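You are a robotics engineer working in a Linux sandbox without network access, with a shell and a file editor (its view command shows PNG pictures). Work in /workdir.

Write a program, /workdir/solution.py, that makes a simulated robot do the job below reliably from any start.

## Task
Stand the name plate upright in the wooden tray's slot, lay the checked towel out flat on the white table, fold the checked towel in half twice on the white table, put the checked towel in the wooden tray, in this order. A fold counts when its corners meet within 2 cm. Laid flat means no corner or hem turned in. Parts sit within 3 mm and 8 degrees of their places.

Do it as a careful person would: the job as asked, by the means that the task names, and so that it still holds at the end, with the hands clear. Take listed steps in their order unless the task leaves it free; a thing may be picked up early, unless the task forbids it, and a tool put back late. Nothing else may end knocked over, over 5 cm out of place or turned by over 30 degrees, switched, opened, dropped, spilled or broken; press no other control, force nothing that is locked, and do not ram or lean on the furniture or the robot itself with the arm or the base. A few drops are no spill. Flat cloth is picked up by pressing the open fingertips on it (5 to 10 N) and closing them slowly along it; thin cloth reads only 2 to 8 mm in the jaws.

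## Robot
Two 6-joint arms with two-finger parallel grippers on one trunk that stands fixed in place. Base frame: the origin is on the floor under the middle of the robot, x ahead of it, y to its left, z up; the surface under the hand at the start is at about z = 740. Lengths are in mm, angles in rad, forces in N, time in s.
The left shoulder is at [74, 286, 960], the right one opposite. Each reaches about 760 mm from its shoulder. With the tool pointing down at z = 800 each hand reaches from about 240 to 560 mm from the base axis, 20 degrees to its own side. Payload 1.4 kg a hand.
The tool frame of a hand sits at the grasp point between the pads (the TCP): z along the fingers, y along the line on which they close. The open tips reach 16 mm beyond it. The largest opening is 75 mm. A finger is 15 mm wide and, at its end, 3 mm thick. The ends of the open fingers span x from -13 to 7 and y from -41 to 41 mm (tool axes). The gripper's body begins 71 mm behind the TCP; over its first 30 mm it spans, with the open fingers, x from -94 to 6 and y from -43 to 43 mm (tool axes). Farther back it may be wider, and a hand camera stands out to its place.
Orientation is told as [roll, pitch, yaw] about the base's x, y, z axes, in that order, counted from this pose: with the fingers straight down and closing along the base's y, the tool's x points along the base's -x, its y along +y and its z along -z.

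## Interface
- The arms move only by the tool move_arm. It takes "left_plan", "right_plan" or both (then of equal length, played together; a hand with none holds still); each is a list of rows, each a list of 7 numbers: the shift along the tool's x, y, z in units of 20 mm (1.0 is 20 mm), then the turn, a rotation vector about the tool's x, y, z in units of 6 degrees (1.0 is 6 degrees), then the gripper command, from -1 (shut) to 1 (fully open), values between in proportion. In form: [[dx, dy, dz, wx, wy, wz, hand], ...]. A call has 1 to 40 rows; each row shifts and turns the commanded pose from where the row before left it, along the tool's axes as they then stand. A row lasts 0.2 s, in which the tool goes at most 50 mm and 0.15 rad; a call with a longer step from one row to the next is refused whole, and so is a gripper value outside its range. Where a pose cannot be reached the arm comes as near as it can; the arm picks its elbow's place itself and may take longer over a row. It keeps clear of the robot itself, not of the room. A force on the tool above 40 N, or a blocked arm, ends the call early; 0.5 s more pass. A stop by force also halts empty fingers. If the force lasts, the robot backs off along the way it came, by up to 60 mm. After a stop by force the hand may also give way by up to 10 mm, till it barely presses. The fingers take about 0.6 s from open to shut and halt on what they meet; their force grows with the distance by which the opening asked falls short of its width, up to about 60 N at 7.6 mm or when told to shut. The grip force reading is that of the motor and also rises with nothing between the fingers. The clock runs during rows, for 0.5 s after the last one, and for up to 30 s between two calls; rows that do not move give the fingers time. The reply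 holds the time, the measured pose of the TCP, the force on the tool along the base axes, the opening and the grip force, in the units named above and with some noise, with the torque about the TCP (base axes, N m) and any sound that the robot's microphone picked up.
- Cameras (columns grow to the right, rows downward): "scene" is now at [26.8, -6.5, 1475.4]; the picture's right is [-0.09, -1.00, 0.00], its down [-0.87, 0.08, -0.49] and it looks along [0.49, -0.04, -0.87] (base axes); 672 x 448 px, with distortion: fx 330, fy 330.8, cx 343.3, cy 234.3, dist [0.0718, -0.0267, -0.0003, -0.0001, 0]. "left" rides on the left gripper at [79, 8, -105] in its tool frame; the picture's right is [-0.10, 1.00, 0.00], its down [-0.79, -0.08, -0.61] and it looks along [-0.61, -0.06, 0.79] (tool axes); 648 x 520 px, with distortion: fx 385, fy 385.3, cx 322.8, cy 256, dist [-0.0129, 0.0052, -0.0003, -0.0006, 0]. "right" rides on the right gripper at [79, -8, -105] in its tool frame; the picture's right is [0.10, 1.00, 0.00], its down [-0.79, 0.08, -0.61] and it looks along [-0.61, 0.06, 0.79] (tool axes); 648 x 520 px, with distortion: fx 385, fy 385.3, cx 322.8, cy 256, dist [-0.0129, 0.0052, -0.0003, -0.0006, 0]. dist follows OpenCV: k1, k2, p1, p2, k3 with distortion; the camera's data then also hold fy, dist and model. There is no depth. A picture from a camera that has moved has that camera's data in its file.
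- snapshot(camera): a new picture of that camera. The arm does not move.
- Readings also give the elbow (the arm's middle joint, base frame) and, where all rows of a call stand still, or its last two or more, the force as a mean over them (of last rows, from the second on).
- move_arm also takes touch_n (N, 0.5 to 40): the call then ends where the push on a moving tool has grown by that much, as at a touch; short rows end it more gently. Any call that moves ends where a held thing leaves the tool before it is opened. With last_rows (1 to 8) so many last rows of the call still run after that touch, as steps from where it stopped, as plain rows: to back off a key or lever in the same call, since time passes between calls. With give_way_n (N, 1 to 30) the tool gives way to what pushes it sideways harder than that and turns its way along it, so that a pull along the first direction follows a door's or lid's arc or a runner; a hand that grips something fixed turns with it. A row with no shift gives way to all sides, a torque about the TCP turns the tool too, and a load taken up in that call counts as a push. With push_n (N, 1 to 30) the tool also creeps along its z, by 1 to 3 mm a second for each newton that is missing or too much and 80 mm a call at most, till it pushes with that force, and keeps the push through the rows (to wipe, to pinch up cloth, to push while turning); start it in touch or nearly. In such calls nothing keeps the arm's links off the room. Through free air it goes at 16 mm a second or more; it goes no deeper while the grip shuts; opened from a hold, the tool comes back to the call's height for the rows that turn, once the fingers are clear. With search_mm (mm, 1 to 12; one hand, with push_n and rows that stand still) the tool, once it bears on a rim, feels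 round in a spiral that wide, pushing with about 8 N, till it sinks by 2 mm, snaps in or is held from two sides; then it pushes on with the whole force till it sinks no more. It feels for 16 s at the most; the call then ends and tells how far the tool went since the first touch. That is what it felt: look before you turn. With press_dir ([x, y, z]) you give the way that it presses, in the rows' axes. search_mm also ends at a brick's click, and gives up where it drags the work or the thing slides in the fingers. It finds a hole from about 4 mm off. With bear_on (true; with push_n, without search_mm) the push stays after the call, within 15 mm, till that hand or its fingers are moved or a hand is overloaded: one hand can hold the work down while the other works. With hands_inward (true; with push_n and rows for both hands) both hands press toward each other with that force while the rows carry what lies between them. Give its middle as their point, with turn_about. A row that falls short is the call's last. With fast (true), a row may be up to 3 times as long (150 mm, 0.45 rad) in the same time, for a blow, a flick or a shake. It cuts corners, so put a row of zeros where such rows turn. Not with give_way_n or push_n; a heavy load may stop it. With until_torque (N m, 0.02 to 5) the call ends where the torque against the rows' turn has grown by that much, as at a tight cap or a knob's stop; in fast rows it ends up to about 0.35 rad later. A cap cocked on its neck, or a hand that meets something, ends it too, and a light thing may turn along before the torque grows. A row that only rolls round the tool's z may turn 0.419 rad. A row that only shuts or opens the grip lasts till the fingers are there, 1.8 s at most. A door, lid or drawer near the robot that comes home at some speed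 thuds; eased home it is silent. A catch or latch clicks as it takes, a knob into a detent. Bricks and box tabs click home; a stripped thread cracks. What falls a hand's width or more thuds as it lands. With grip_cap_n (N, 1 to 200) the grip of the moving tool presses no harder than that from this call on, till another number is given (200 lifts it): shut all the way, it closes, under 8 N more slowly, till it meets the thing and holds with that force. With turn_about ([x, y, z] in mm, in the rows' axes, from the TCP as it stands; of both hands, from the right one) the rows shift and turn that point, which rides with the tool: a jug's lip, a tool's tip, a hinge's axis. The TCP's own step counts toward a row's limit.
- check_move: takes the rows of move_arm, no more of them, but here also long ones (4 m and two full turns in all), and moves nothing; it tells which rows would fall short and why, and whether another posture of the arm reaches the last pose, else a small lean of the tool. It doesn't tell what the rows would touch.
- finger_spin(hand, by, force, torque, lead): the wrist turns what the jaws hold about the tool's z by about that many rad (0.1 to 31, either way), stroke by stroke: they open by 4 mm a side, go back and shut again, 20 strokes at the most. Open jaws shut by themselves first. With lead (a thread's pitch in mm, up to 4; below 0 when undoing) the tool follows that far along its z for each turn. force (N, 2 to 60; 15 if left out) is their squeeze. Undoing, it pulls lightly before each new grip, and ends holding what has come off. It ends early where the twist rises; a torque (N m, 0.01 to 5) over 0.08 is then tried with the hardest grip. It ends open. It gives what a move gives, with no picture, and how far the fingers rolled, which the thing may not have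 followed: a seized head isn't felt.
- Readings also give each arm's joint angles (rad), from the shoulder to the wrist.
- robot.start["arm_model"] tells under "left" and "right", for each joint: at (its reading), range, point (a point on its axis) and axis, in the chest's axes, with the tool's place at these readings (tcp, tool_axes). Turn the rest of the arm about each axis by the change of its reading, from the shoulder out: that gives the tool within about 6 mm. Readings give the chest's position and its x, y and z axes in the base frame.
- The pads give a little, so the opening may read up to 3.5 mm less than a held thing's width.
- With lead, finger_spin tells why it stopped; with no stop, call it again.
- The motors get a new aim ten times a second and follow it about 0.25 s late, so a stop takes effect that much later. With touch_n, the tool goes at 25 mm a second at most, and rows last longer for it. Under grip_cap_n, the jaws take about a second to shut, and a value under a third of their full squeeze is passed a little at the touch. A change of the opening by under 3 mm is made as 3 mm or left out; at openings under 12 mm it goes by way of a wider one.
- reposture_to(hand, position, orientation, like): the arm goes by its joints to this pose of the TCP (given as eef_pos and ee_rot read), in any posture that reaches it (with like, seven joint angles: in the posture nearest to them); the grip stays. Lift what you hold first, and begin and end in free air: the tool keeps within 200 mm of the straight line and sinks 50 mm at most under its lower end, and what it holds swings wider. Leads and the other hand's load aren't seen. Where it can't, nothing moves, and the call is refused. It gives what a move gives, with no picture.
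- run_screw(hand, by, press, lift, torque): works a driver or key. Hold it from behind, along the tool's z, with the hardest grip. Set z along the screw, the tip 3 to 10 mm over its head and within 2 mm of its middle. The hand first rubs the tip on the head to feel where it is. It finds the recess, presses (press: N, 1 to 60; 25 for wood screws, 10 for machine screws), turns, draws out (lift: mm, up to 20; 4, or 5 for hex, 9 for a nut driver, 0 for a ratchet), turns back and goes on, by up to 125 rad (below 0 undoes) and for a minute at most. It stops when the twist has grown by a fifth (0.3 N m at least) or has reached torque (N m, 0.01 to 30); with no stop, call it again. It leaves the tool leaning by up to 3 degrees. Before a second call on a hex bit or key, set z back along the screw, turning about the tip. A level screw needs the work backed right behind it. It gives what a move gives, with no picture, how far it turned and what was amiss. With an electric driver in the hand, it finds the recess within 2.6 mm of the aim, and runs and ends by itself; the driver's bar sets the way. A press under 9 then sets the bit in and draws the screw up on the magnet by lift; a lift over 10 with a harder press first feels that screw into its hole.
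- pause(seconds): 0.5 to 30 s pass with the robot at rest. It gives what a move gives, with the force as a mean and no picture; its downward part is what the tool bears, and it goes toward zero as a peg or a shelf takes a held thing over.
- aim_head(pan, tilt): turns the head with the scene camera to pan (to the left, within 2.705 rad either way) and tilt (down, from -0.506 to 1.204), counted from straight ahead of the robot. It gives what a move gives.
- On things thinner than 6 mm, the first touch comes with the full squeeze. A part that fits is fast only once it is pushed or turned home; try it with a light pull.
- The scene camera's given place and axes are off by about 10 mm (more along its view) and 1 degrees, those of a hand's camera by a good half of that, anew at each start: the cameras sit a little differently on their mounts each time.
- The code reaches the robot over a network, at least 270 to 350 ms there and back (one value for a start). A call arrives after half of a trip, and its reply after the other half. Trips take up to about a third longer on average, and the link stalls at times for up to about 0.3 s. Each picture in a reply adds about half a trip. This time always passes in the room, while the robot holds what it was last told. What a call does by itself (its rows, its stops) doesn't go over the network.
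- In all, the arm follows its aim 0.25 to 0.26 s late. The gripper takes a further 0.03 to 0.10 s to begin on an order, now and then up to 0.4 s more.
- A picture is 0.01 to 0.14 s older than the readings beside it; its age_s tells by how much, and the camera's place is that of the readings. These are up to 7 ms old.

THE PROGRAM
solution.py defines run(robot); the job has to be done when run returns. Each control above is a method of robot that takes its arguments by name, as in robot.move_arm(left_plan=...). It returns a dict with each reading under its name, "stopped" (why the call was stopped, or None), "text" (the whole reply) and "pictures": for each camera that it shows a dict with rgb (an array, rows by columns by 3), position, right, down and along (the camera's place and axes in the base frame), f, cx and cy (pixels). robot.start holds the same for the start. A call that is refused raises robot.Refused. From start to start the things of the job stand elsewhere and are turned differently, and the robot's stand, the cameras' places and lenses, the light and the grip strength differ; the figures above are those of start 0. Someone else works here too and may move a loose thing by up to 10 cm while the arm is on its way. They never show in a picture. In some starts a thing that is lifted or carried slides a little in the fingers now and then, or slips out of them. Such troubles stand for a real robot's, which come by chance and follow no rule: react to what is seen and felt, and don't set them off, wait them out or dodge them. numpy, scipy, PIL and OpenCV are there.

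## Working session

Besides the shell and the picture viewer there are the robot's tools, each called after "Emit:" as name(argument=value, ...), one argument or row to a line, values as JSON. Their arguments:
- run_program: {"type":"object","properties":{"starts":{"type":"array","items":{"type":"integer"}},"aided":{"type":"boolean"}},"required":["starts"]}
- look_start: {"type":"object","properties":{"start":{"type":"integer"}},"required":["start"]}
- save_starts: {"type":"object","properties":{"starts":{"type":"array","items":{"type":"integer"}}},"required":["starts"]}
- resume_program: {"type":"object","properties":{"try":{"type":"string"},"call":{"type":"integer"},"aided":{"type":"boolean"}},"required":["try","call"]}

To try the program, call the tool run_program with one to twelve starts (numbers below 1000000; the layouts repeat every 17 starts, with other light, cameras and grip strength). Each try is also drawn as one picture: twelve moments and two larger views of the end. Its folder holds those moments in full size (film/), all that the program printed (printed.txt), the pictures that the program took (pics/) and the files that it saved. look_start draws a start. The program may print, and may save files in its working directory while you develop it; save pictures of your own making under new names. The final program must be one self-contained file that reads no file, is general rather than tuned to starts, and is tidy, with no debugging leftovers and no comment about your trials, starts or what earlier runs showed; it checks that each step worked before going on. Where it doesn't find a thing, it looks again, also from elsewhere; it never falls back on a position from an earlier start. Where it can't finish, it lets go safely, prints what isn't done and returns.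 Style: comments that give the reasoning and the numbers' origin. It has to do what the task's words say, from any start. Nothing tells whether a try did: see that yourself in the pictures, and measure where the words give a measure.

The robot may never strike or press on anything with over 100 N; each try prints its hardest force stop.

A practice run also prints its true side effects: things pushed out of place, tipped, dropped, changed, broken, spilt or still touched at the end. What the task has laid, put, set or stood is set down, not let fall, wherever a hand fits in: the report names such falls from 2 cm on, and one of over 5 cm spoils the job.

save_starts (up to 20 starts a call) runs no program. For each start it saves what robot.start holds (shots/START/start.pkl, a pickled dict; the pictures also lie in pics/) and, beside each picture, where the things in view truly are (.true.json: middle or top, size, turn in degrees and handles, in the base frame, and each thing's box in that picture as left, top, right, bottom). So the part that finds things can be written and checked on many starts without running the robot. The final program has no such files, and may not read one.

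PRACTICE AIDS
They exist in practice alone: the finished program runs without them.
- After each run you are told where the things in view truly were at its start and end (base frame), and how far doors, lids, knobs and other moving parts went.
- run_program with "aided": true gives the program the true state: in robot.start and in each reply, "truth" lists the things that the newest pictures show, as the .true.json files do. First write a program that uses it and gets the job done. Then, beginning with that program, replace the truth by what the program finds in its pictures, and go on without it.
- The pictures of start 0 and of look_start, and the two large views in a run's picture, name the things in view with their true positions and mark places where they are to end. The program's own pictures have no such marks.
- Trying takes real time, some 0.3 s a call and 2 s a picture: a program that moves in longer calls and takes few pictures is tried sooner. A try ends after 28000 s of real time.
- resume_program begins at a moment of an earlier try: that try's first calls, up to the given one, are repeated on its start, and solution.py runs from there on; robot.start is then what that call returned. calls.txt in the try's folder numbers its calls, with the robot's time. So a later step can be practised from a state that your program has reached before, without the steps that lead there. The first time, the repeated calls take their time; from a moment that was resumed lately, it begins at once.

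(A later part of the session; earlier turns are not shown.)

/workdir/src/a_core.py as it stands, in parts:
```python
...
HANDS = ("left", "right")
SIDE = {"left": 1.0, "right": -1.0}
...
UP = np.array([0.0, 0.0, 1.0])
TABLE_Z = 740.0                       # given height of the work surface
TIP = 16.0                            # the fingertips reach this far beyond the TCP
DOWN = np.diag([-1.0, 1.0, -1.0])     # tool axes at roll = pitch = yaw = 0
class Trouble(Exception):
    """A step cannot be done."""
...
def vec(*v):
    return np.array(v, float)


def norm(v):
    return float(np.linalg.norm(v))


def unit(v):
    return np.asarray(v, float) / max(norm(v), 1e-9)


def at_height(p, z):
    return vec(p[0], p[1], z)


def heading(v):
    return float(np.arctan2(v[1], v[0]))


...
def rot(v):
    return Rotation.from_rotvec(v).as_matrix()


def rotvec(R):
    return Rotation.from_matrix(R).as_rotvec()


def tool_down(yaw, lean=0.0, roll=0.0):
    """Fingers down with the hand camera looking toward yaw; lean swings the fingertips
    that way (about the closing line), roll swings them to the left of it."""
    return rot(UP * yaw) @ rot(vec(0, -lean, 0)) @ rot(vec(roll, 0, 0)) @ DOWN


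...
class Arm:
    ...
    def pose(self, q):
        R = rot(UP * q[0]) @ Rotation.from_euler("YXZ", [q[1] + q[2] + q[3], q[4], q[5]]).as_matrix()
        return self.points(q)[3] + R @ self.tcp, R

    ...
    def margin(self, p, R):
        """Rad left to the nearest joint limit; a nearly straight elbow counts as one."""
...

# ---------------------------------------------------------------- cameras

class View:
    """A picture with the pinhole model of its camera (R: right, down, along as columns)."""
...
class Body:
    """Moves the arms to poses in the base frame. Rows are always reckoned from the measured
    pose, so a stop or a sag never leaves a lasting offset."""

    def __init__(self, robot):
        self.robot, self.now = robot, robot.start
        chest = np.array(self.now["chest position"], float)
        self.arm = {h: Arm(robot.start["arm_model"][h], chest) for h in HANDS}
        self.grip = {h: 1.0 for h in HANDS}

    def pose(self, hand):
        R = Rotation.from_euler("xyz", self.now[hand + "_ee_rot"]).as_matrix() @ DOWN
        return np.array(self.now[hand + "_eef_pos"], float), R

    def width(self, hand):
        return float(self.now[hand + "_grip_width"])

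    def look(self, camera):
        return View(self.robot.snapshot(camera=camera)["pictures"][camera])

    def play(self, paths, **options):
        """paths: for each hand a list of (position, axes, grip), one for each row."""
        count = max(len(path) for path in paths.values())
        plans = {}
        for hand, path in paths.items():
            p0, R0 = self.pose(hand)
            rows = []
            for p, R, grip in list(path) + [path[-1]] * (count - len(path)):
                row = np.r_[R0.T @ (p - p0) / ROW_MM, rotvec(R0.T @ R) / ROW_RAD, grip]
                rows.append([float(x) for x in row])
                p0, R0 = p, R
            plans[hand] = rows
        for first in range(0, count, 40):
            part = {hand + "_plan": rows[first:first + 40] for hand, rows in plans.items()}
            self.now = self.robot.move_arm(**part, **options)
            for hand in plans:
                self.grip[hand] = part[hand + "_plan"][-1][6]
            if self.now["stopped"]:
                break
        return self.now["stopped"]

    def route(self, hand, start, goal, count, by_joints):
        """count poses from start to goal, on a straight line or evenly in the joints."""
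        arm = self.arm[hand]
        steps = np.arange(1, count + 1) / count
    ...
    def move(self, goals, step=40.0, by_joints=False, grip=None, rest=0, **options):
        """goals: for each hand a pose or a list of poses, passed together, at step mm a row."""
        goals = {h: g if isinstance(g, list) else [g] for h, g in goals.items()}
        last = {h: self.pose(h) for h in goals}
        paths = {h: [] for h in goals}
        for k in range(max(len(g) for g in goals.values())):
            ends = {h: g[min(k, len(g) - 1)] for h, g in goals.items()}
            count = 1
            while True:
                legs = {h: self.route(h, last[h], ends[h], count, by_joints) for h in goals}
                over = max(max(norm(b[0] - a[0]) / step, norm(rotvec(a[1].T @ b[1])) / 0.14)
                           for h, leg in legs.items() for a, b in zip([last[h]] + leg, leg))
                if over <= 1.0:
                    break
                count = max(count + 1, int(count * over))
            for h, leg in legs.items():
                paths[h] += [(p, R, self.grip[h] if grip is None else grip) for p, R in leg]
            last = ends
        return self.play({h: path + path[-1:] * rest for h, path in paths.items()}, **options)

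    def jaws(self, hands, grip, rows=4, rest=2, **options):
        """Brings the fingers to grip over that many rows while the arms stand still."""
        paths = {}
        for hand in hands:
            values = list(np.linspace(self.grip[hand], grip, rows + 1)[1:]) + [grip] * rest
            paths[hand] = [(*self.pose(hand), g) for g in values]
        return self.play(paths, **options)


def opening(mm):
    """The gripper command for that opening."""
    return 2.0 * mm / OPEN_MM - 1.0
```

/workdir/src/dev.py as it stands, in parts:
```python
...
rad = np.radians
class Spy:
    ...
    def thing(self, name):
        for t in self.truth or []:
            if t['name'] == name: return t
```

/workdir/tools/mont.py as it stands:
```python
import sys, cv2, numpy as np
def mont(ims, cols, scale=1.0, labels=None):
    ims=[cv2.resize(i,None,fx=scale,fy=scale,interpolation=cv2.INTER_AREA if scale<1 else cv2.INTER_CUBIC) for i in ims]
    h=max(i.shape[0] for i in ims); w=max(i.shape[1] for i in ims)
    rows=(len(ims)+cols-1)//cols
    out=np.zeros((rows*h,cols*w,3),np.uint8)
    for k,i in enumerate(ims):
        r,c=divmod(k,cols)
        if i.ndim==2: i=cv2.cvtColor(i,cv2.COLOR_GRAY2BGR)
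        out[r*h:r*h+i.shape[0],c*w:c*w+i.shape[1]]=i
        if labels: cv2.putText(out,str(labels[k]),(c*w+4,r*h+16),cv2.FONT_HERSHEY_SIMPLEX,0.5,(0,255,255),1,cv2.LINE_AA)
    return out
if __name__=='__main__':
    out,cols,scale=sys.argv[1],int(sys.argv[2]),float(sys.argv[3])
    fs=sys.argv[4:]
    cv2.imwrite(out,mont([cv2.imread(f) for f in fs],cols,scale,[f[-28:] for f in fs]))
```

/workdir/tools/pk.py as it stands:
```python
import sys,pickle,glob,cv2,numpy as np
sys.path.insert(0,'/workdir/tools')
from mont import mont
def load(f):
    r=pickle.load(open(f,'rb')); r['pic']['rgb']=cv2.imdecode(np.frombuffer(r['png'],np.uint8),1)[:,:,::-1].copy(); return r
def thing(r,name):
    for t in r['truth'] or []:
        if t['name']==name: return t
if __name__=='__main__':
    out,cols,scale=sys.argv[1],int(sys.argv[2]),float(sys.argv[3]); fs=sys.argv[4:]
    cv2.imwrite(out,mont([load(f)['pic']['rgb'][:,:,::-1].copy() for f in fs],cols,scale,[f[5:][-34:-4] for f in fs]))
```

View /workdir/tmp/a.png

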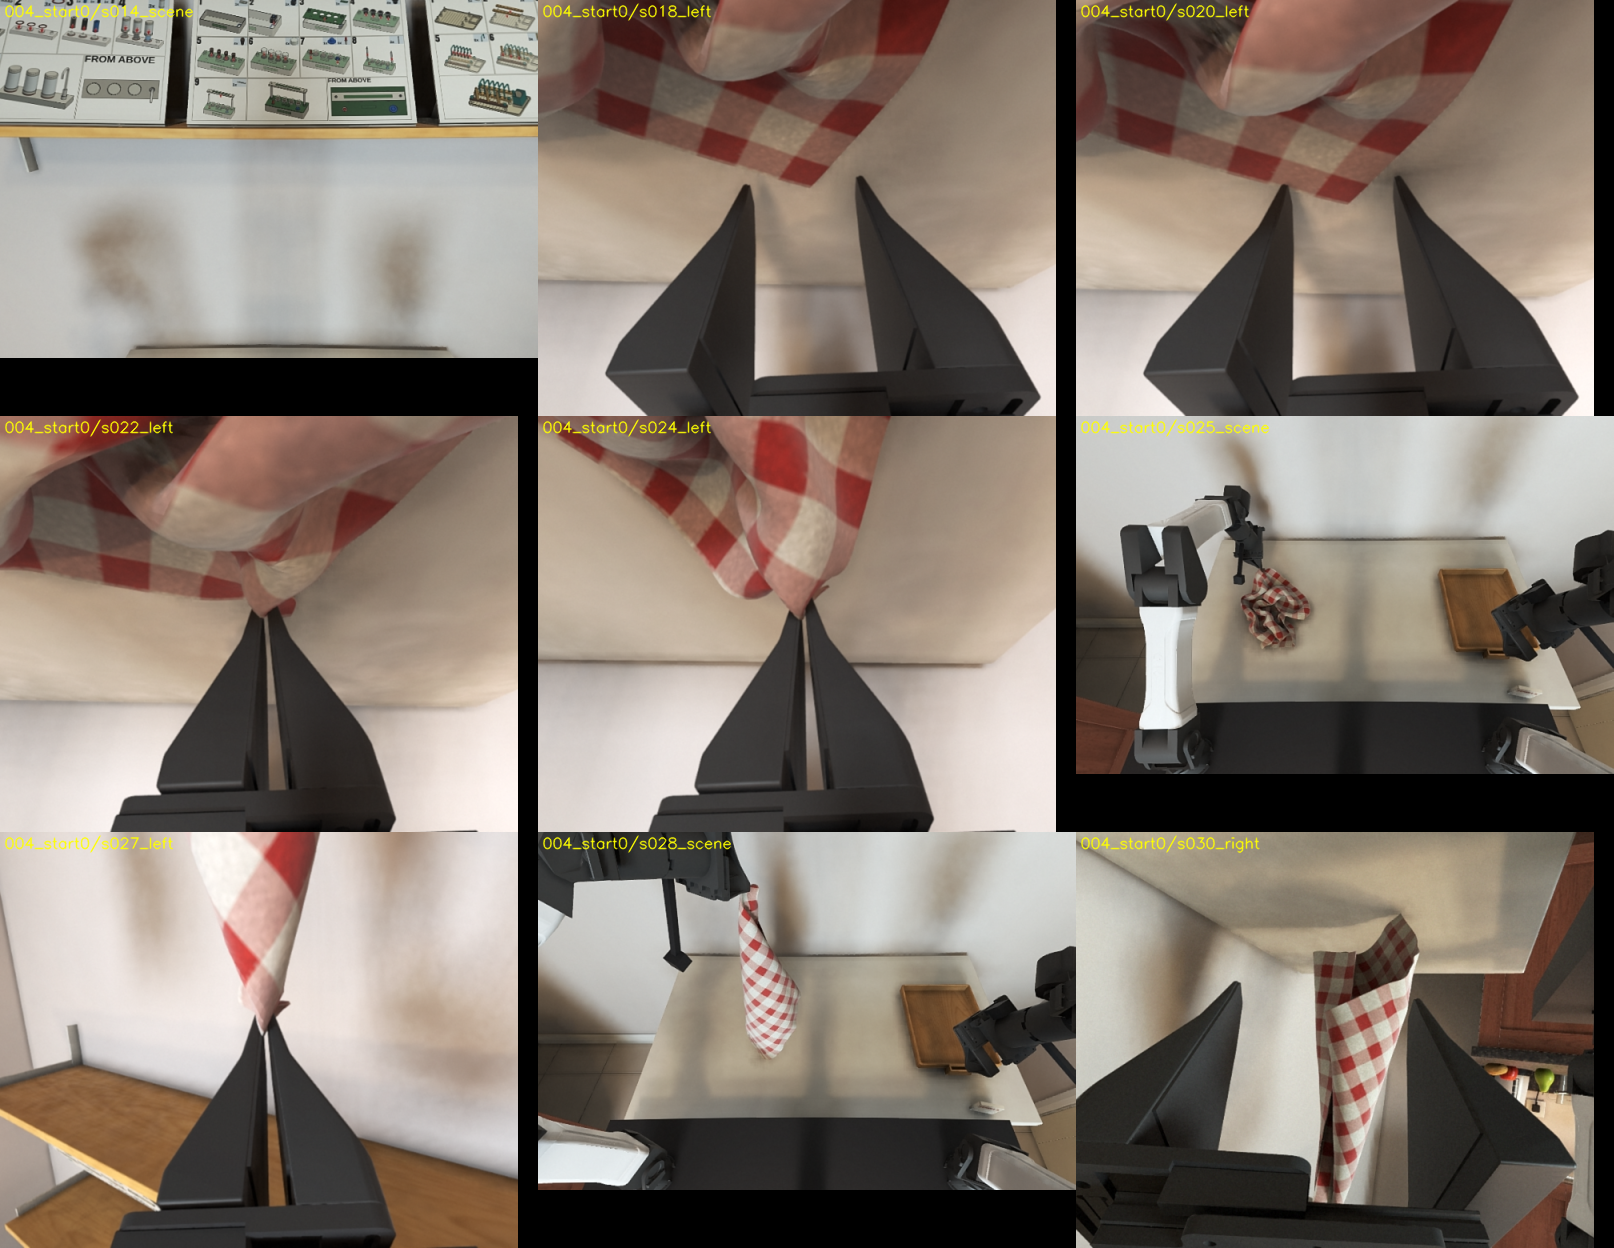

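```bash
cd /workdir
python3 - <<'E'
import re
s=open('/workdir/src/a_core.py').read()
s=s.replace('''    """Moves the arms to poses in the base frame. Rows are always reckoned from the measured
    pose, so a stop or a sag never leaves a lasting offset."""''','''    """Moves the arms to poses in the base frame. Rows are relative, so the commanded pose
    (aim) is kept here; it differs from the measured one when a hand presses on something."""''')
s=s.replace('''        self.grip = {h: 1.0 for h in HANDS}
''','''        self.grip = {h: 1.0 for h in HANDS}
        self.aim = {h: self.pose(h) for h in HANDS}
''')
s=s.replace('''            p0, R0 = self.pose(hand)
            rows = []''','''            p0, R0 = self.aim[hand]
            rows = []''')
s=s.replace('''            if self.now["stopped"]:
                break
        return''','''            if self.now["stopped"]:
                break
        for hand, path in paths.items():
            p, R = self.pose(hand)
            astray = norm(p - path[-1][0]) > 35 or norm(rotvec(R.T @ path[-1][1])) > 0.12
            self.aim[hand] = (p, R) if self.now["stopped"] or astray else path[-1][:2]
        return''')
s=s.replace("last = {h: self.pose(h) for h in goals}","last = {h: self.aim[h] for h in goals}")
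s=s.replace("[(*self.pose(hand), g) for g in values]","[(*self.aim[hand], g) for g in values]")
s=s.replace('''

# ---------------------------------------------------------------- cameras''','''
    def reach(self, tip, yaw, lean=0.0, on_table=False, yaw_cost=1.0):
        """The pose with the fingertips at tip that is nearest to the wished yaw and lean.
        On the table both tips must be level, and beyond 38 degrees of lean the camera would touch."""
        leans = np.arange(-10, 39, 4) if on_table else np.arange(-10, 91, 8)
        rolls = [0] if on_table else np.arange(-60, 61, 10)
        grid = np.radians([(t, l, r) for t in np.arange(-90, 91, 10) for l in leans for r in rolls])
        grid = np.vstack([[0, lean, 0], grid])
        cost = (yaw_cost * grid[:, 0]) ** 2 + (grid[:, 1] - lean) ** 2 + 1.5 * grid[:, 2] ** 2
        for turn, tilt, roll in grid[np.argsort(cost, kind="stable")]:
            R = tool_down(yaw + turn, tilt, roll)
            p = tip - TIP * R[:, 2]
            if self.margin(p, R) > 0.1 and (not on_table or self.margin(p + 60 * UP, R) > 0.05):
                return p, R
        return None


# ---------------------------------------------------------------- cameras''')
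s=s.replace('''    return rot(UP * yaw) @ rot(vec(0, -lean, 0)) @ rot(vec(roll, 0, 0)) @ DOWN''','''    cy, sy, cl, sl, cr, sr = np.cos(yaw), np.sin(yaw), np.cos(lean), np.sin(lean), np.cos(roll), np.sin(roll)
    return (np.array([[cy, -sy, 0], [sy, cy, 0], [0, 0, 1]]) @ np.array([[cl, 0, -sl], [0, 1, 0], [sl, 0, cl]])
            @ np.array([[1, 0, 0], [0, cr, -sr], [0, sr, cr]]) @ DOWN)''')
open('/workdir/src/a_core.py','w').write(s)
E
cat > expc.py <<'E'

class X:
    def __init__(s,robot):
        s.robot=Spy(robot)
        if 'arm_model' not in robot.start: robot.start['arm_model']=_pickle.load(open('/workdir/shots/0/start.pkl','rb'))['arm_model']
        if 'left_eef_pos' not in robot.start: 
            r=robot.pause(seconds=0.5); robot.start.update(r)
        s.b=Body(s.robot)
        for h in HANDS: s.b.grip[h]=-1.0 if s.b.width(h)<10 else opening(s.b.width(h))
    def P(s,h,tip,yaw,lean=0,**k):
        r=s.b.arm[h].reach(np.array(tip,float),rad(yaw),rad(lean),**k)
        if r is None: raise Trouble('no reach %s %s'%(h,tip))
        return r
    def tw(s,snap=True):
        if snap: s.b.look('scene')
        t=s.robot.thing('checked towel'); print('   towel',t and (t['own_corners'],t['lies_open'],t['top_z']))
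        return np.array(t['own_corners'])
    def park(s,hs=HANDS):
        s.b.move({h:(vec(250,SIDE[h]*520,980),tool_down(SIDE[h]*rad(45))) for h in hs},by_joints=True)
    def tip(s,h):
        p,R=s.b.pose(h); return p+TIP*R[:,2]
    def pinch(s,t,op=36,press=14,look=True):
        b=s.b
        ps={h:s.P(h,at_height(p,TABLE_Z),y,0,on_table=True) for h,(p,y) in t.items()}
        b.move({h:(p+UP*60,R) for h,(p,R) in ps.items()},by_joints=True,grip=opening(op))
        if look:
            for h in t: b.look(h)
        b.move({h:[(p+UP*12,R),(p-UP*press,R)] for h,(p,R) in ps.items()},step=9,rest=1)
        b.jaws(list(t),-1,rows=6,rest=2)
        b.move({h:(p+UP*40,R) for h,(p,R) in ps.items()},step=14)
        if look:
            for h in t: b.look(h)
    def release(s,hs,op=30,up=60):
        b=s.b
        b.jaws(hs,opening(op),rows=3,rest=1)
        b.move({h:(b.aim[h][0]+UP*up,b.aim[h][1]) for h in hs},step=15)
E
cat > exp.py <<'E'
def run(robot):
    x=X(robot); b=x.b
    x.park(); c=x.tw()
    x.pinch({'left':(c[3]+vec(-20,-3,0),0)})
    b.move({'left':[x.P('left',(520,150,950),-30,30),x.P('left',(430,-60,1270),-45,60)]},rest=3)
    x.tw()
    b.move({'left':[x.P('left',(420,100,1050),-60,45),x.P('left',(400,280,850),-70,20),x.P('left',(400,380,780),-70,20)]},step=30)
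    c=x.tw()
    d=unit(at_height(x.tip('left')-c[1],0))
    x.pinch({'right':(c[1]+18*d,np.degrees(heading(d)))})
    b.move({'left':[x.P('left',(400,300,1040),-45,30),x.P('left',(580,280,1030),-30,45)],'right':[x.P('right',(400,-160,1040),45,30),x.P('right',(580,-185,1030),30,45)]},step=30,rest=3)
    x.tw()
    b.move({'left':[x.P('left',(560,280,960),-30,30),x.P('left',(380,280,790),-45,20),x.P('left',(320,280,760),-45,10)],'right':[x.P('right',(560,-185,960),30,30),x.P('right',(380,-185,790),45,20),x.P('right',(320,-185,760),45,10)]},step=25)
    x.tw()
E
cat src/a_core.py src/dev.py expc.py exp.py > solution.py
```

```text
(no output)
```

Emit:
run_program(
  starts=[0],
  aided=true,
)

```text
start 0: the program ran to its end; ended at 51 s after 22 calls; force stops 0; side effects: linen towel is still touched; picture: runs/005_start0/film.png
truly, at the start (base frame, mm): name plate middle [210.0, -448.0, 768.0], turned -102.0 degrees; checked towel middle [447.0, 238.0, 759.0], its own corners [[408.0, 245.0, 741.0], [339.0, 164.0, 770.0], [445.0, 144.0, 741.0], [608.0, 287.0, 741.0]], 30% lying open; white table top [480.0, -55.0, 740.0], turned -90.0 degrees; linen tray top [470.0, -420.0, 746.0], turned -90.0 degrees; wooden tray middle [461.0, -420.0, 755.0], turned -90.0 degrees
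truly, at the end (base frame, mm): name plate middle [210.0, -448.0, 768.0], turned -102.0 degrees; checked towel middle [440.0, 281.0, 757.0], its own corners [[465.0, 151.0, 763.0], [396.0, 136.0, 741.0], [369.0, 353.0, 741.0], [333.0, 279.0, 751.0]], 30% lying open; white table top [480.0, -55.0, 740.0], turned -90.0 degrees; wooden tray middle [461.0, -420.0, 755.0], turned -90.0 degrees
#1 t3.5 l n14 p[251.6 519.  978.1] r[ 0.3  0.1 44.9] F[-0.9 -1.8 -2.1] w74.9 g0 r n14 p[ 248.3 -518.2  980.8] r[ -0.1  -0.2 -45. ] F[-0.2  1.5 -0.2] w74.9 g0   real 1.9
#2 snap scene
   towel ([[408.0, 245.0, 741.0], [339.0, 164.0, 770.0], [445.0, 144.0, 741.0], [608.0, 287.0, 741.0]], 0.3, 798.0)
#3 t7.7 l n14 p[581.8 285.2 817.4] r[ -0.1 -13.7   0.2] F[-2.4 -1.   1.4] w36.1 g0   real 1.8
#4 snap left
#5 t11.1 l n10 p[587.7 284.1 756.5] r[ -0.2 -15.    0.2] F[ 0.5 -0.4  4.6] w36.1 g0   real 2.1
#6 t14.7 l n8 p[590.8 283.  756.6] r[ -0.5 -15.8   0. ] F[1.  0.4 5.3] w1.9 g60   real 6.0
#7 t16.4 l n4 p[584.3 284.  790.5] r[ -0.4 -13.6   0.1] F[ 1.9 -0.8 -1.6] w1.9 g60   real 2.7
#8 snap left
#9 t21.5 l n19 p[ 419.8  -46.7 1270.1] r[  0.1 -77.  -45. ] F[-0.1  1.3 -1.3] w1.9 g60   real 10.2
#10 snap scene
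   towel ([[407.0, -75.0, 874.0], [350.0, 0.0, 778.0], [388.0, -128.0, 983.0], [440.0, -66.0, 1270.0]], 0.12, 1270.0)
#11 t27.5 l n23 p[394.8 383.4 795.7] r[ -0.4 -19.7 -69.5] F[-1.4 -1.3  1. ] w1.9 g60   real 14.7
#12 snap scene
   towel ([[453.0, 36.0, 754.0], [405.0, 21.0, 741.0], [313.0, 215.0, 746.0], [408.0, 371.0, 775.0]], 0.39, 800.0)
#13 t33.1 r n21 p[404.7  40.4 816.4] r[-0.2 -0.2 91. ] F[-3.9 -3.5  0. ] w36.1 g0   real 9.3
#14 snap right
#15 t36.5 r n10 p[404.7  42.1 758.6] r[-0.3 -0.3 91.2] F[1.8 2.8 6.5] w36.1 g0   real 5.0
#16 t39.1 r n8 p[405.   41.9 758.3] r[-0.3 -0.2 91.3] F[-2.4 -1.4  5.2] w0.0 g45   real 4.1
#17 t40.7 r n4 p[401.7  39.  790.8] r[ 0.4  0.6 91.4] F[-5.5 -5.9 -0.7] w0.0 g44   real 3.0
#18 snap right
#19 t46.1 l n20 p[ 567.1  286.  1041.5] r[  0.1 -44.7 -30.5] F[-2.2 -0.3 -0.5] w1.9 g60 r n20 p[ 567.9 -190.6 1040.1] r[  0.1 -44.7  30.1] F[-2.7 -0.4 -0.7] w0.0 g44   real 10.7
#20 snap scene
   towel ([[464.0, 149.0, 763.0], [396.0, 142.0, 741.0], [426.0, 302.0, 784.0], [591.0, 281.0, 1028.0]], 0.24, 1041.0)
#21 t50.7 l n16 p[320.6 284.4 777. ] r[  0.2 -10.3 -44.7] F[ 1.9 -0.2 -0.3] w1.9 g60 r n16 p[ 320.4 -186.   778.6] r[  0.1 -10.9  45.1] F[ 0.6  0.  -0.3] w0.0 g44   real 9.9
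#22 snap scene
   towel ([[465.0, 151.0, 763.0], [396.0, 136.0, 741.0], [369.0, 353.0, 741.0], [333.0, 279.0, 751.0]], 0.3, 803.0)
```

```bash
cd /workdir; D=$(ls -d runs/* | tail -1); python3 tools/pk.py tmp/a.png 3 0.8 $D/s*.pkl
```

```text
(no output)
```

View /workdir/tmp/a.png

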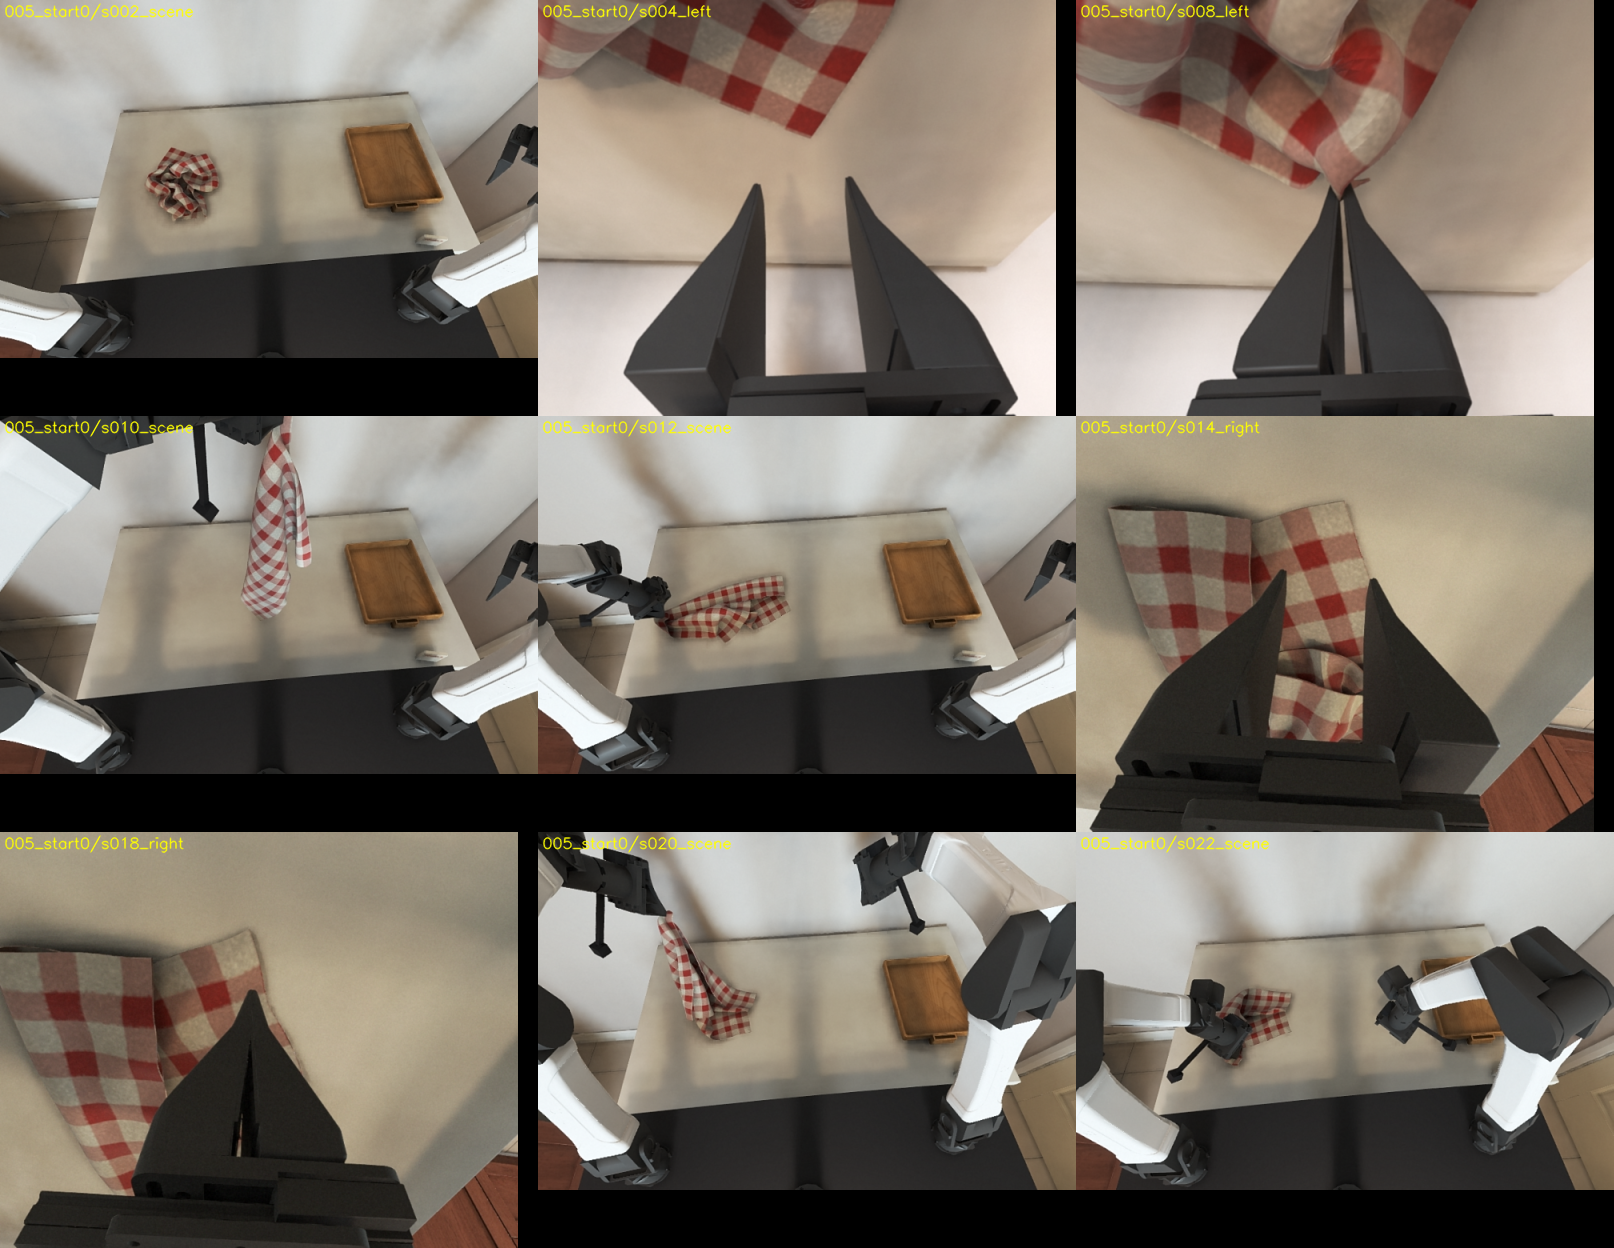

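```bash
cd /workdir; cat > exp.py <<'E'
def run(robot):
    print(list(robot.start))
    x=X(robot); b=x.b
    p,R=x.P('right',(404.7,39,740),91,0,on_table=True)
    b.move({'right':[(p+UP*12,R),(p-UP*14,R)]},step=9,rest=1)
    b.look('right')
    for w in (24,12,0):
        b.jaws(['right'],opening(w),rows=4,rest=1); b.look('right')
    b.move({'right':(p+UP*30,R)},step=14); b.look('right')
    if b.width('right')<0.5:
        p=p+vec(12,15,0)
        b.move({'right':(p+UP*30,R)},grip=opening(36),rest=1)
        b.move({'right':[(p+UP*12,R),(p-UP*18,R)]},step=9,rest=1)
        b.look('right')
        for w in (18,0):
            b.jaws(['right'],opening(w),rows=4,rest=1); b.look('right')
        b.move({'right':(p+UP*30,R)},step=14); b.look('right')
E
python3 - <<'E'
import pickle
d=pickle.load(open('/workdir/shots/0/start.pkl','rb'))
s=open('/workdir/expc.py').read()
s=s.replace("_pickle.load(open('/workdir/shots/0/start.pkl','rb'))['arm_model']","ARM_MODEL")
open('/workdir/expc.py','w').write(s)
open('/workdir/src/dev.py','a').write('\n\nARM_MODEL = %r\n'%d['arm_model'])
E
cat src/a_core.py src/dev.py expc.py exp.py > solution.py
```

```text
(no output)
```

Emit:
resume_program(
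  try="runs/005_start0",
  call=13,
  aided=true,
)

```text
start 0: the program ran to its end; ended at 52 s after 10 calls; force stops 0; side effects: linen towel is still touched; picture: runs/006_start0/film.png
truly, at the start (base frame, mm): name plate middle [210.0, -448.0, 768.0], turned -102.0 degrees; checked towel middle [447.0, 238.0, 759.0], its own corners [[408.0, 245.0, 741.0], [339.0, 164.0, 770.0], [445.0, 144.0, 741.0], [608.0, 287.0, 741.0]], 30% lying open; white table top [480.0, -55.0, 740.0], turned -90.0 degrees; linen tray top [470.0, -420.0, 746.0], turned -90.0 degrees; wooden tray middle [461.0, -420.0, 755.0], turned -90.0 degrees
truly, at the end (base frame, mm): name plate middle [210.0, -448.0, 768.0], turned -102.0 degrees; checked towel middle [426.0, 203.0, 756.0], its own corners [[463.0, 36.0, 763.0], [408.0, 29.0, 772.0], [313.0, 215.0, 746.0], [409.0, 371.0, 775.0]], 38% lying open; white table top [480.0, -55.0, 740.0], turned -90.0 degrees; linen tray top [470.0, -420.0, 746.0], turned -90.0 degrees
['stopped', 'text', 'time', 'left_eef_pos', 'left_ee_rot', 'left_wrist_force', 'left_moment', 'left_grip_width', 'left_grip_force', 'left_joint angles', 'left_elbow', 'right_eef_pos', 'right_ee_rot', 'right_wrist_force', 'right_moment', 'right_grip_width', 'right_grip_force', 'right_joint angles', 'right_elbow', "right joints allow a turn about the tool's z of", 'chest position', 'chest axes', 'head pan, tilt', 'truth', 'pictures', 'arm_model']
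#1 t35.9 r n10 p[405.4  39.9 757.7] r[-0.1  0.2 91.2] F[0.3 1.7 5. ] w35.7 g0   real 4.3
#2 snap right
#3 t38.9 r n5 p[408.4  40.3 757.6] r[-1.2  0.  91.3] F[-1.1 -0.8  4.9] w23.9 g0   real 4.6
#4 snap right
#5 t46.0 r n5 p[410.   40.9 757.7] r[-1.5 -0.1 91.2] F[0.9 2.  4.7] w12.2 g1   real 9.6
#6 snap right
#7 t48.7 r n5 p[411.7  41.5 758.1] r[-2.  -0.2 91.3] F[-1.1 -0.9  4.5] w1.5 g60   real 4.3
#8 snap right
#9 t50.8 r n4 p[403.9  35.3 780.2] r[ 0.1  1.1 91.3] F[-2.6 -2.6 -0.4] w1.5 g60   real 3.5
#10 snap right
```

```bash
cd /workdir; D=$(ls -d runs/* | tail -1); python3 tools/pk.py tmp/a.png 3 0.7 $D/s*.pkl
```

```text
(no output)
```

View /workdir/tmp/a.png

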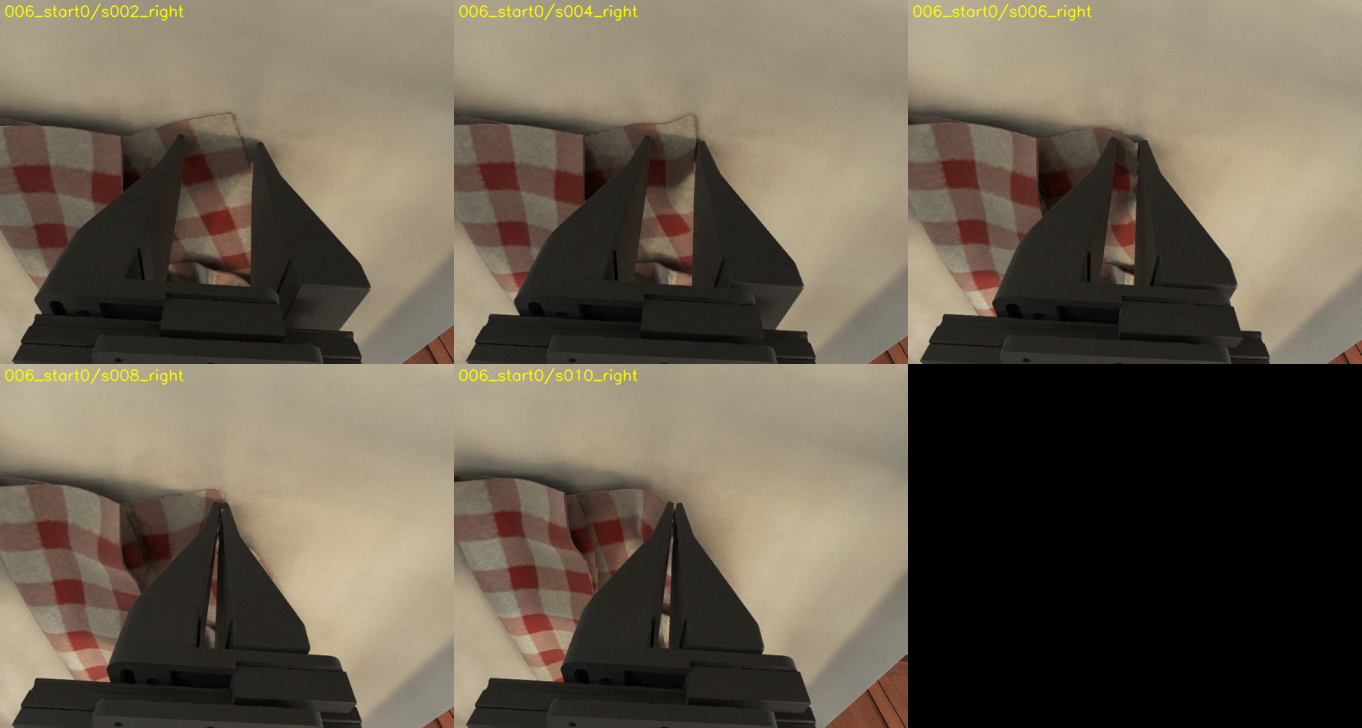

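```bash
cd /workdir; python3 - <<'E'
s=open('/workdir/expc.py').read()
a=s.index('    def pinch'); e=s.index('    def release')
s=s[:a]+'''    def pinch(s,t,op=36,press=16,look=True,rows=12,up=40):
        b=s.b
        for k in range(3):
            ps={h:s.P(h,at_height(p,TABLE_Z),y,0,on_table=True) for h,(p,y) in t.items()}
            b.move({h:(p+UP*50,R) for h,(p,R) in ps.items()},by_joints=True,grip=opening(op))
            b.move({h:[(p+UP*12,R),(p-UP*press,R)] for h,(p,R) in ps.items()},step=9,rest=1)
            if look:
                for h in t: b.look(h)
            b.jaws(list(t),-1,rows=rows,rest=2)
            b.move({h:(p+UP*up,R) for h,(p,R) in ps.items()},step=14)
            if look:
                for h in t: b.look(h)
            t={h:v for h,v in t.items() if b.width(h)<0.6}
            if not t: return
            press+=5
        raise Trouble('pinch')
'''+s[e:]
open('/workdir/expc.py','w').write(s)
E
cat > exp.py <<'E'
def run(robot):
    x=X(robot); b=x.b
    b.move({'left':[x.P('left',(520,150,950),-30,30),x.P('left',(420,-150,1240),-55,70)]},rest=3)
    b.move({'left':[x.P('left',(410,20,1180),-55,55),x.P('left',(400,200,1030),-60,35),x.P('left',(400,330,860),-70,20),x.P('left',(400,420,780),-70,20)]},step=35)
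    c=x.tw()
    d=unit(at_height(x.tip('left')-c[1],0))
    x.pinch({'right':(c[1]+20*d,np.degrees(heading(d)))})
    b.move({'left':[x.P('left',(400,300,1040),-45,30),x.P('left',(580,280,1030),-30,45)],'right':[x.P('right',(400,-160,1040),45,30),x.P('right',(580,-185,1030),30,45)]},step=30,rest=3)
    x.tw()
    b.move({'left':[x.P('left',(540,280,960),-30,30),x.P('left',(400,280,850),-45,20),x.P('left',(290,280,770),-45,10)],'right':[x.P('right',(540,-185,960),30,30),x.P('right',(400,-185,850),45,20),x.P('right',(290,-185,770),45,10)]},step=25)
    x.tw()
E
cat src/a_core.py src/dev.py expc.py exp.py > solution.py
```

```text
(no output)
```

Emit:
resume_program(
  try="runs/005_start0",
  call=7,
  aided=true,
)

```text
start 0: the program ran to its end; ended at 55 s after 13 calls; force stops 0; side effects: linen towel is still touched; picture: runs/007_start0/film.png
truly, at the start (base frame, mm): name plate middle [210.0, -448.0, 768.0], turned -102.0 degrees; checked towel middle [447.0, 238.0, 759.0], its own corners [[408.0, 245.0, 741.0], [339.0, 164.0, 770.0], [445.0, 144.0, 741.0], [608.0, 287.0, 741.0]], 30% lying open; white table top [480.0, -55.0, 740.0], turned -90.0 degrees; linen tray top [470.0, -420.0, 746.0], turned -90.0 degrees; wooden tray middle [461.0, -420.0, 755.0], turned -90.0 degrees
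truly, at the end (base frame, mm): name plate middle [210.0, -448.0, 768.0], turned -102.0 degrees; checked towel middle [326.0, 67.0, 753.0], its own corners [[483.0, -21.0, 741.0], [288.0, -193.0, 783.0], [476.0, 150.0, 741.0], [304.0, 271.0, 762.0]], 47% lying open; white table top [480.0, -55.0, 740.0], turned -90.0 degrees; wooden tray middle [461.0, -420.0, 755.0], turned -90.0 degrees
#1 t21.2 l n20 p[ 408.8 -137.2 1240.3] r[  1.3 -76.7 -55.8] F[-1.4  0.8 -0.9] w1.9 g60   real 10.5
#2 t26.9 l n24 p[395.4 422.2 799.7] r[  0.1 -19.6 -69.9] F[-2.9 -1.4  1.6] w1.9 g60   real 13.2
#3 snap scene
   towel ([[381.0, 108.0, 749.0], [409.0, 50.0, 741.0], [328.0, 317.0, 741.0], [408.0, 411.0, 783.0]], 0.38, 796.0)
#4 t32.9 r n23 p[408.   66.5 809.2] r[  0.2 -10.2  91.7] F[-1.9 -2.2  0.3] w36.1 g0   real 9.4
#5 t35.7 r n10 p[409.7  69.3 758.8] r[ -0.3 -10.6  91.8] F[-0.5  0.1  5.4] w36.1 g0   real 5.1
#6 snap right
#7 t42.1 r n14 p[416.3  73.7 759.4] r[ -1.8 -11.4  92. ] F[0.7 1.8 5.8] w1.5 g60   real 11.9
#8 t43.9 r n4 p[408.8  66.4 794. ] r[-0.2 -9.8 91.9] F[ 5.2  5.5 -0.8] w1.5 g60   real 4.8
#9 snap right
#10 t49.4 l n21 p[ 563.1  281.  1045.9] r[ -0.3 -44.8 -30.8] F[-2.2 -1.  -1.7] w1.9 g60 r n21 p[ 567.6 -187.6 1043.7] r[  1.  -45.   30.6] F[-1.   1.2 -1.1] w1.5 g60   real 11.7
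#11 snap scene
   towel ([[594.0, -7.0, 803.0], [561.0, -189.0, 1029.0], [559.0, 146.0, 790.0], [586.0, 271.0, 1032.0]], 0.17, 1045.0)
#12 t54.2 l n17 p[291.1 278.8 789.9] r[ -0.3 -11.1 -44.8] F[1.3 0.1 0.2] w1.9 g60 r n17 p[ 294.8 -181.7  788.9] r[  0.8 -11.7  44.9] F[1.1 0.8 0.9] w1.5 g60   real 7.8
#13 snap scene
   towel ([[483.0, -21.0, 741.0], [288.0, -193.0, 783.0], [476.0, 150.0, 741.0], [304.0, 271.0, 762.0]], 0.47, 787.0)
```

```bash
cd /workdir; D=$(ls -d runs/* | tail -1); python3 tools/pk.py tmp/a.png 3 0.8 $D/s*.pkl
```

```text
(no output)
```

View /workdir/tmp/a.png

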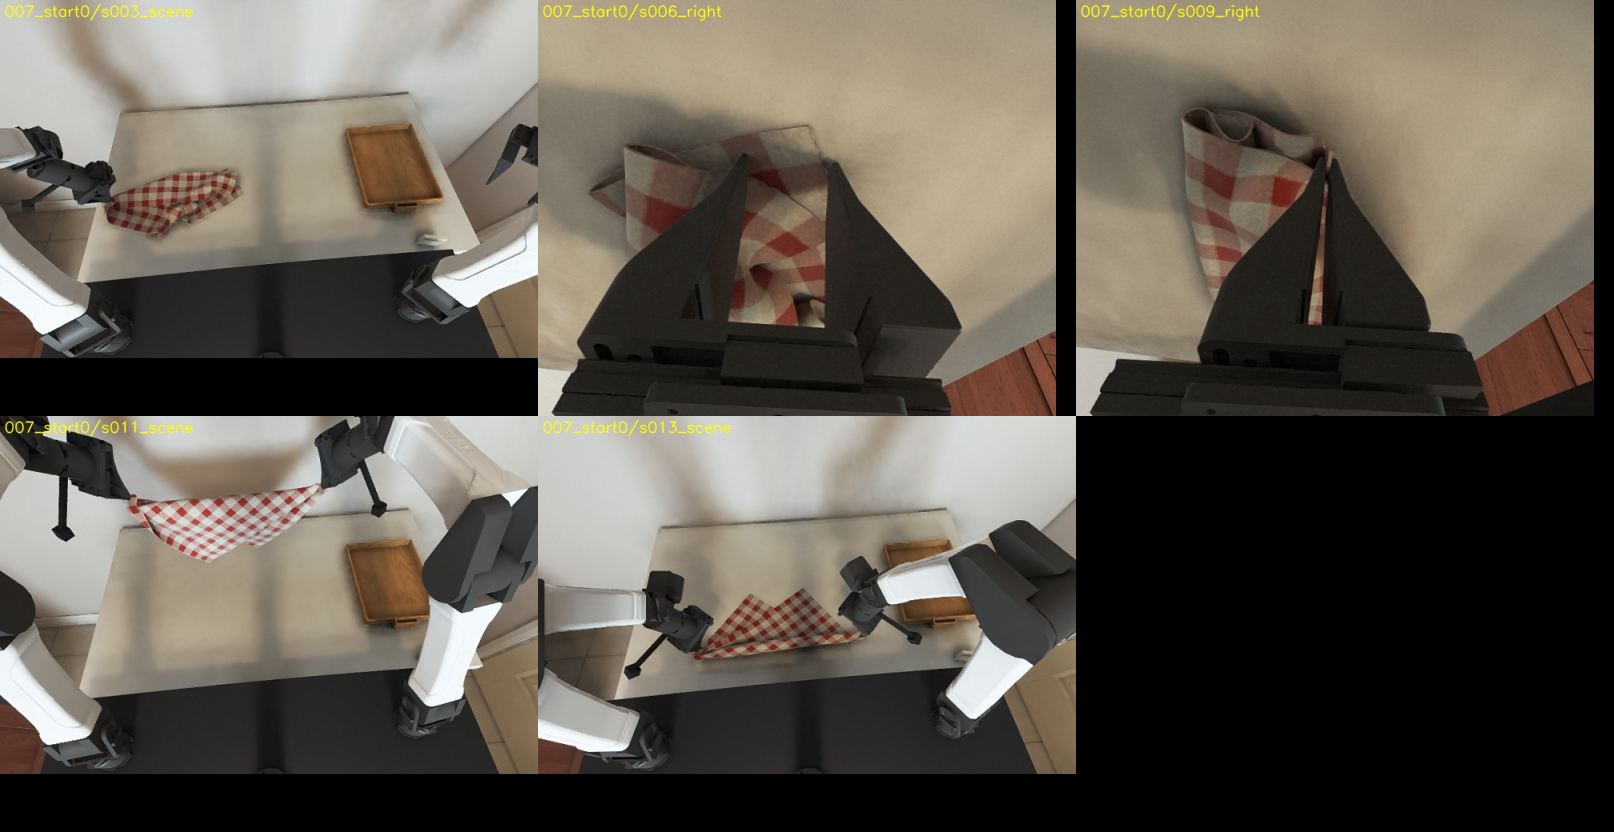

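```bash
cd /workdir; cat > exp.py <<'E'
def run(robot):
    x=X(robot); b=x.b
    b.move({'right':x.P('right',(290,-185,748),45,10)},step=15)
    x.release(['right'])
    c=x.tw(False)
    x.pinch({'right':(c[0]+vec(-20,3,0),0)})
    def two(xx,z,lean,w=365,yaw=30):
        return {'left':x.P('left',(xx,50+w/2,z),-yaw,lean),'right':x.P('right',(xx,50-w/2,z),yaw,lean)}
    def seq(l): return {h:[q[h] for q in l] for h in HANDS}
    b.move(seq([two(420,900,20,330),two(450,1090,45,350),two(620,1080,55)]),step=30,rest=3)
    x.tw()
    for q in [two(600,1020,45),two(520,930,35),two(420,840,25),two(350,780,15),two(300,755,10)]:
        b.move(q,step=25); x.tw(False)
    x.tw()
    b.move(two(295,740,10),step=10)
    x.release(HANDS)
    for h in HANDS: b.look(h)
    x.park(); x.tw()
E
cat src/a_core.py src/dev.py expc.py exp.py > solution.py; cat runs/007_start0/calls.txt | tail -3
```

```text
18 49.8 s snapshot
19 54.2 s move_arm
20 54.5 s snapshot
```

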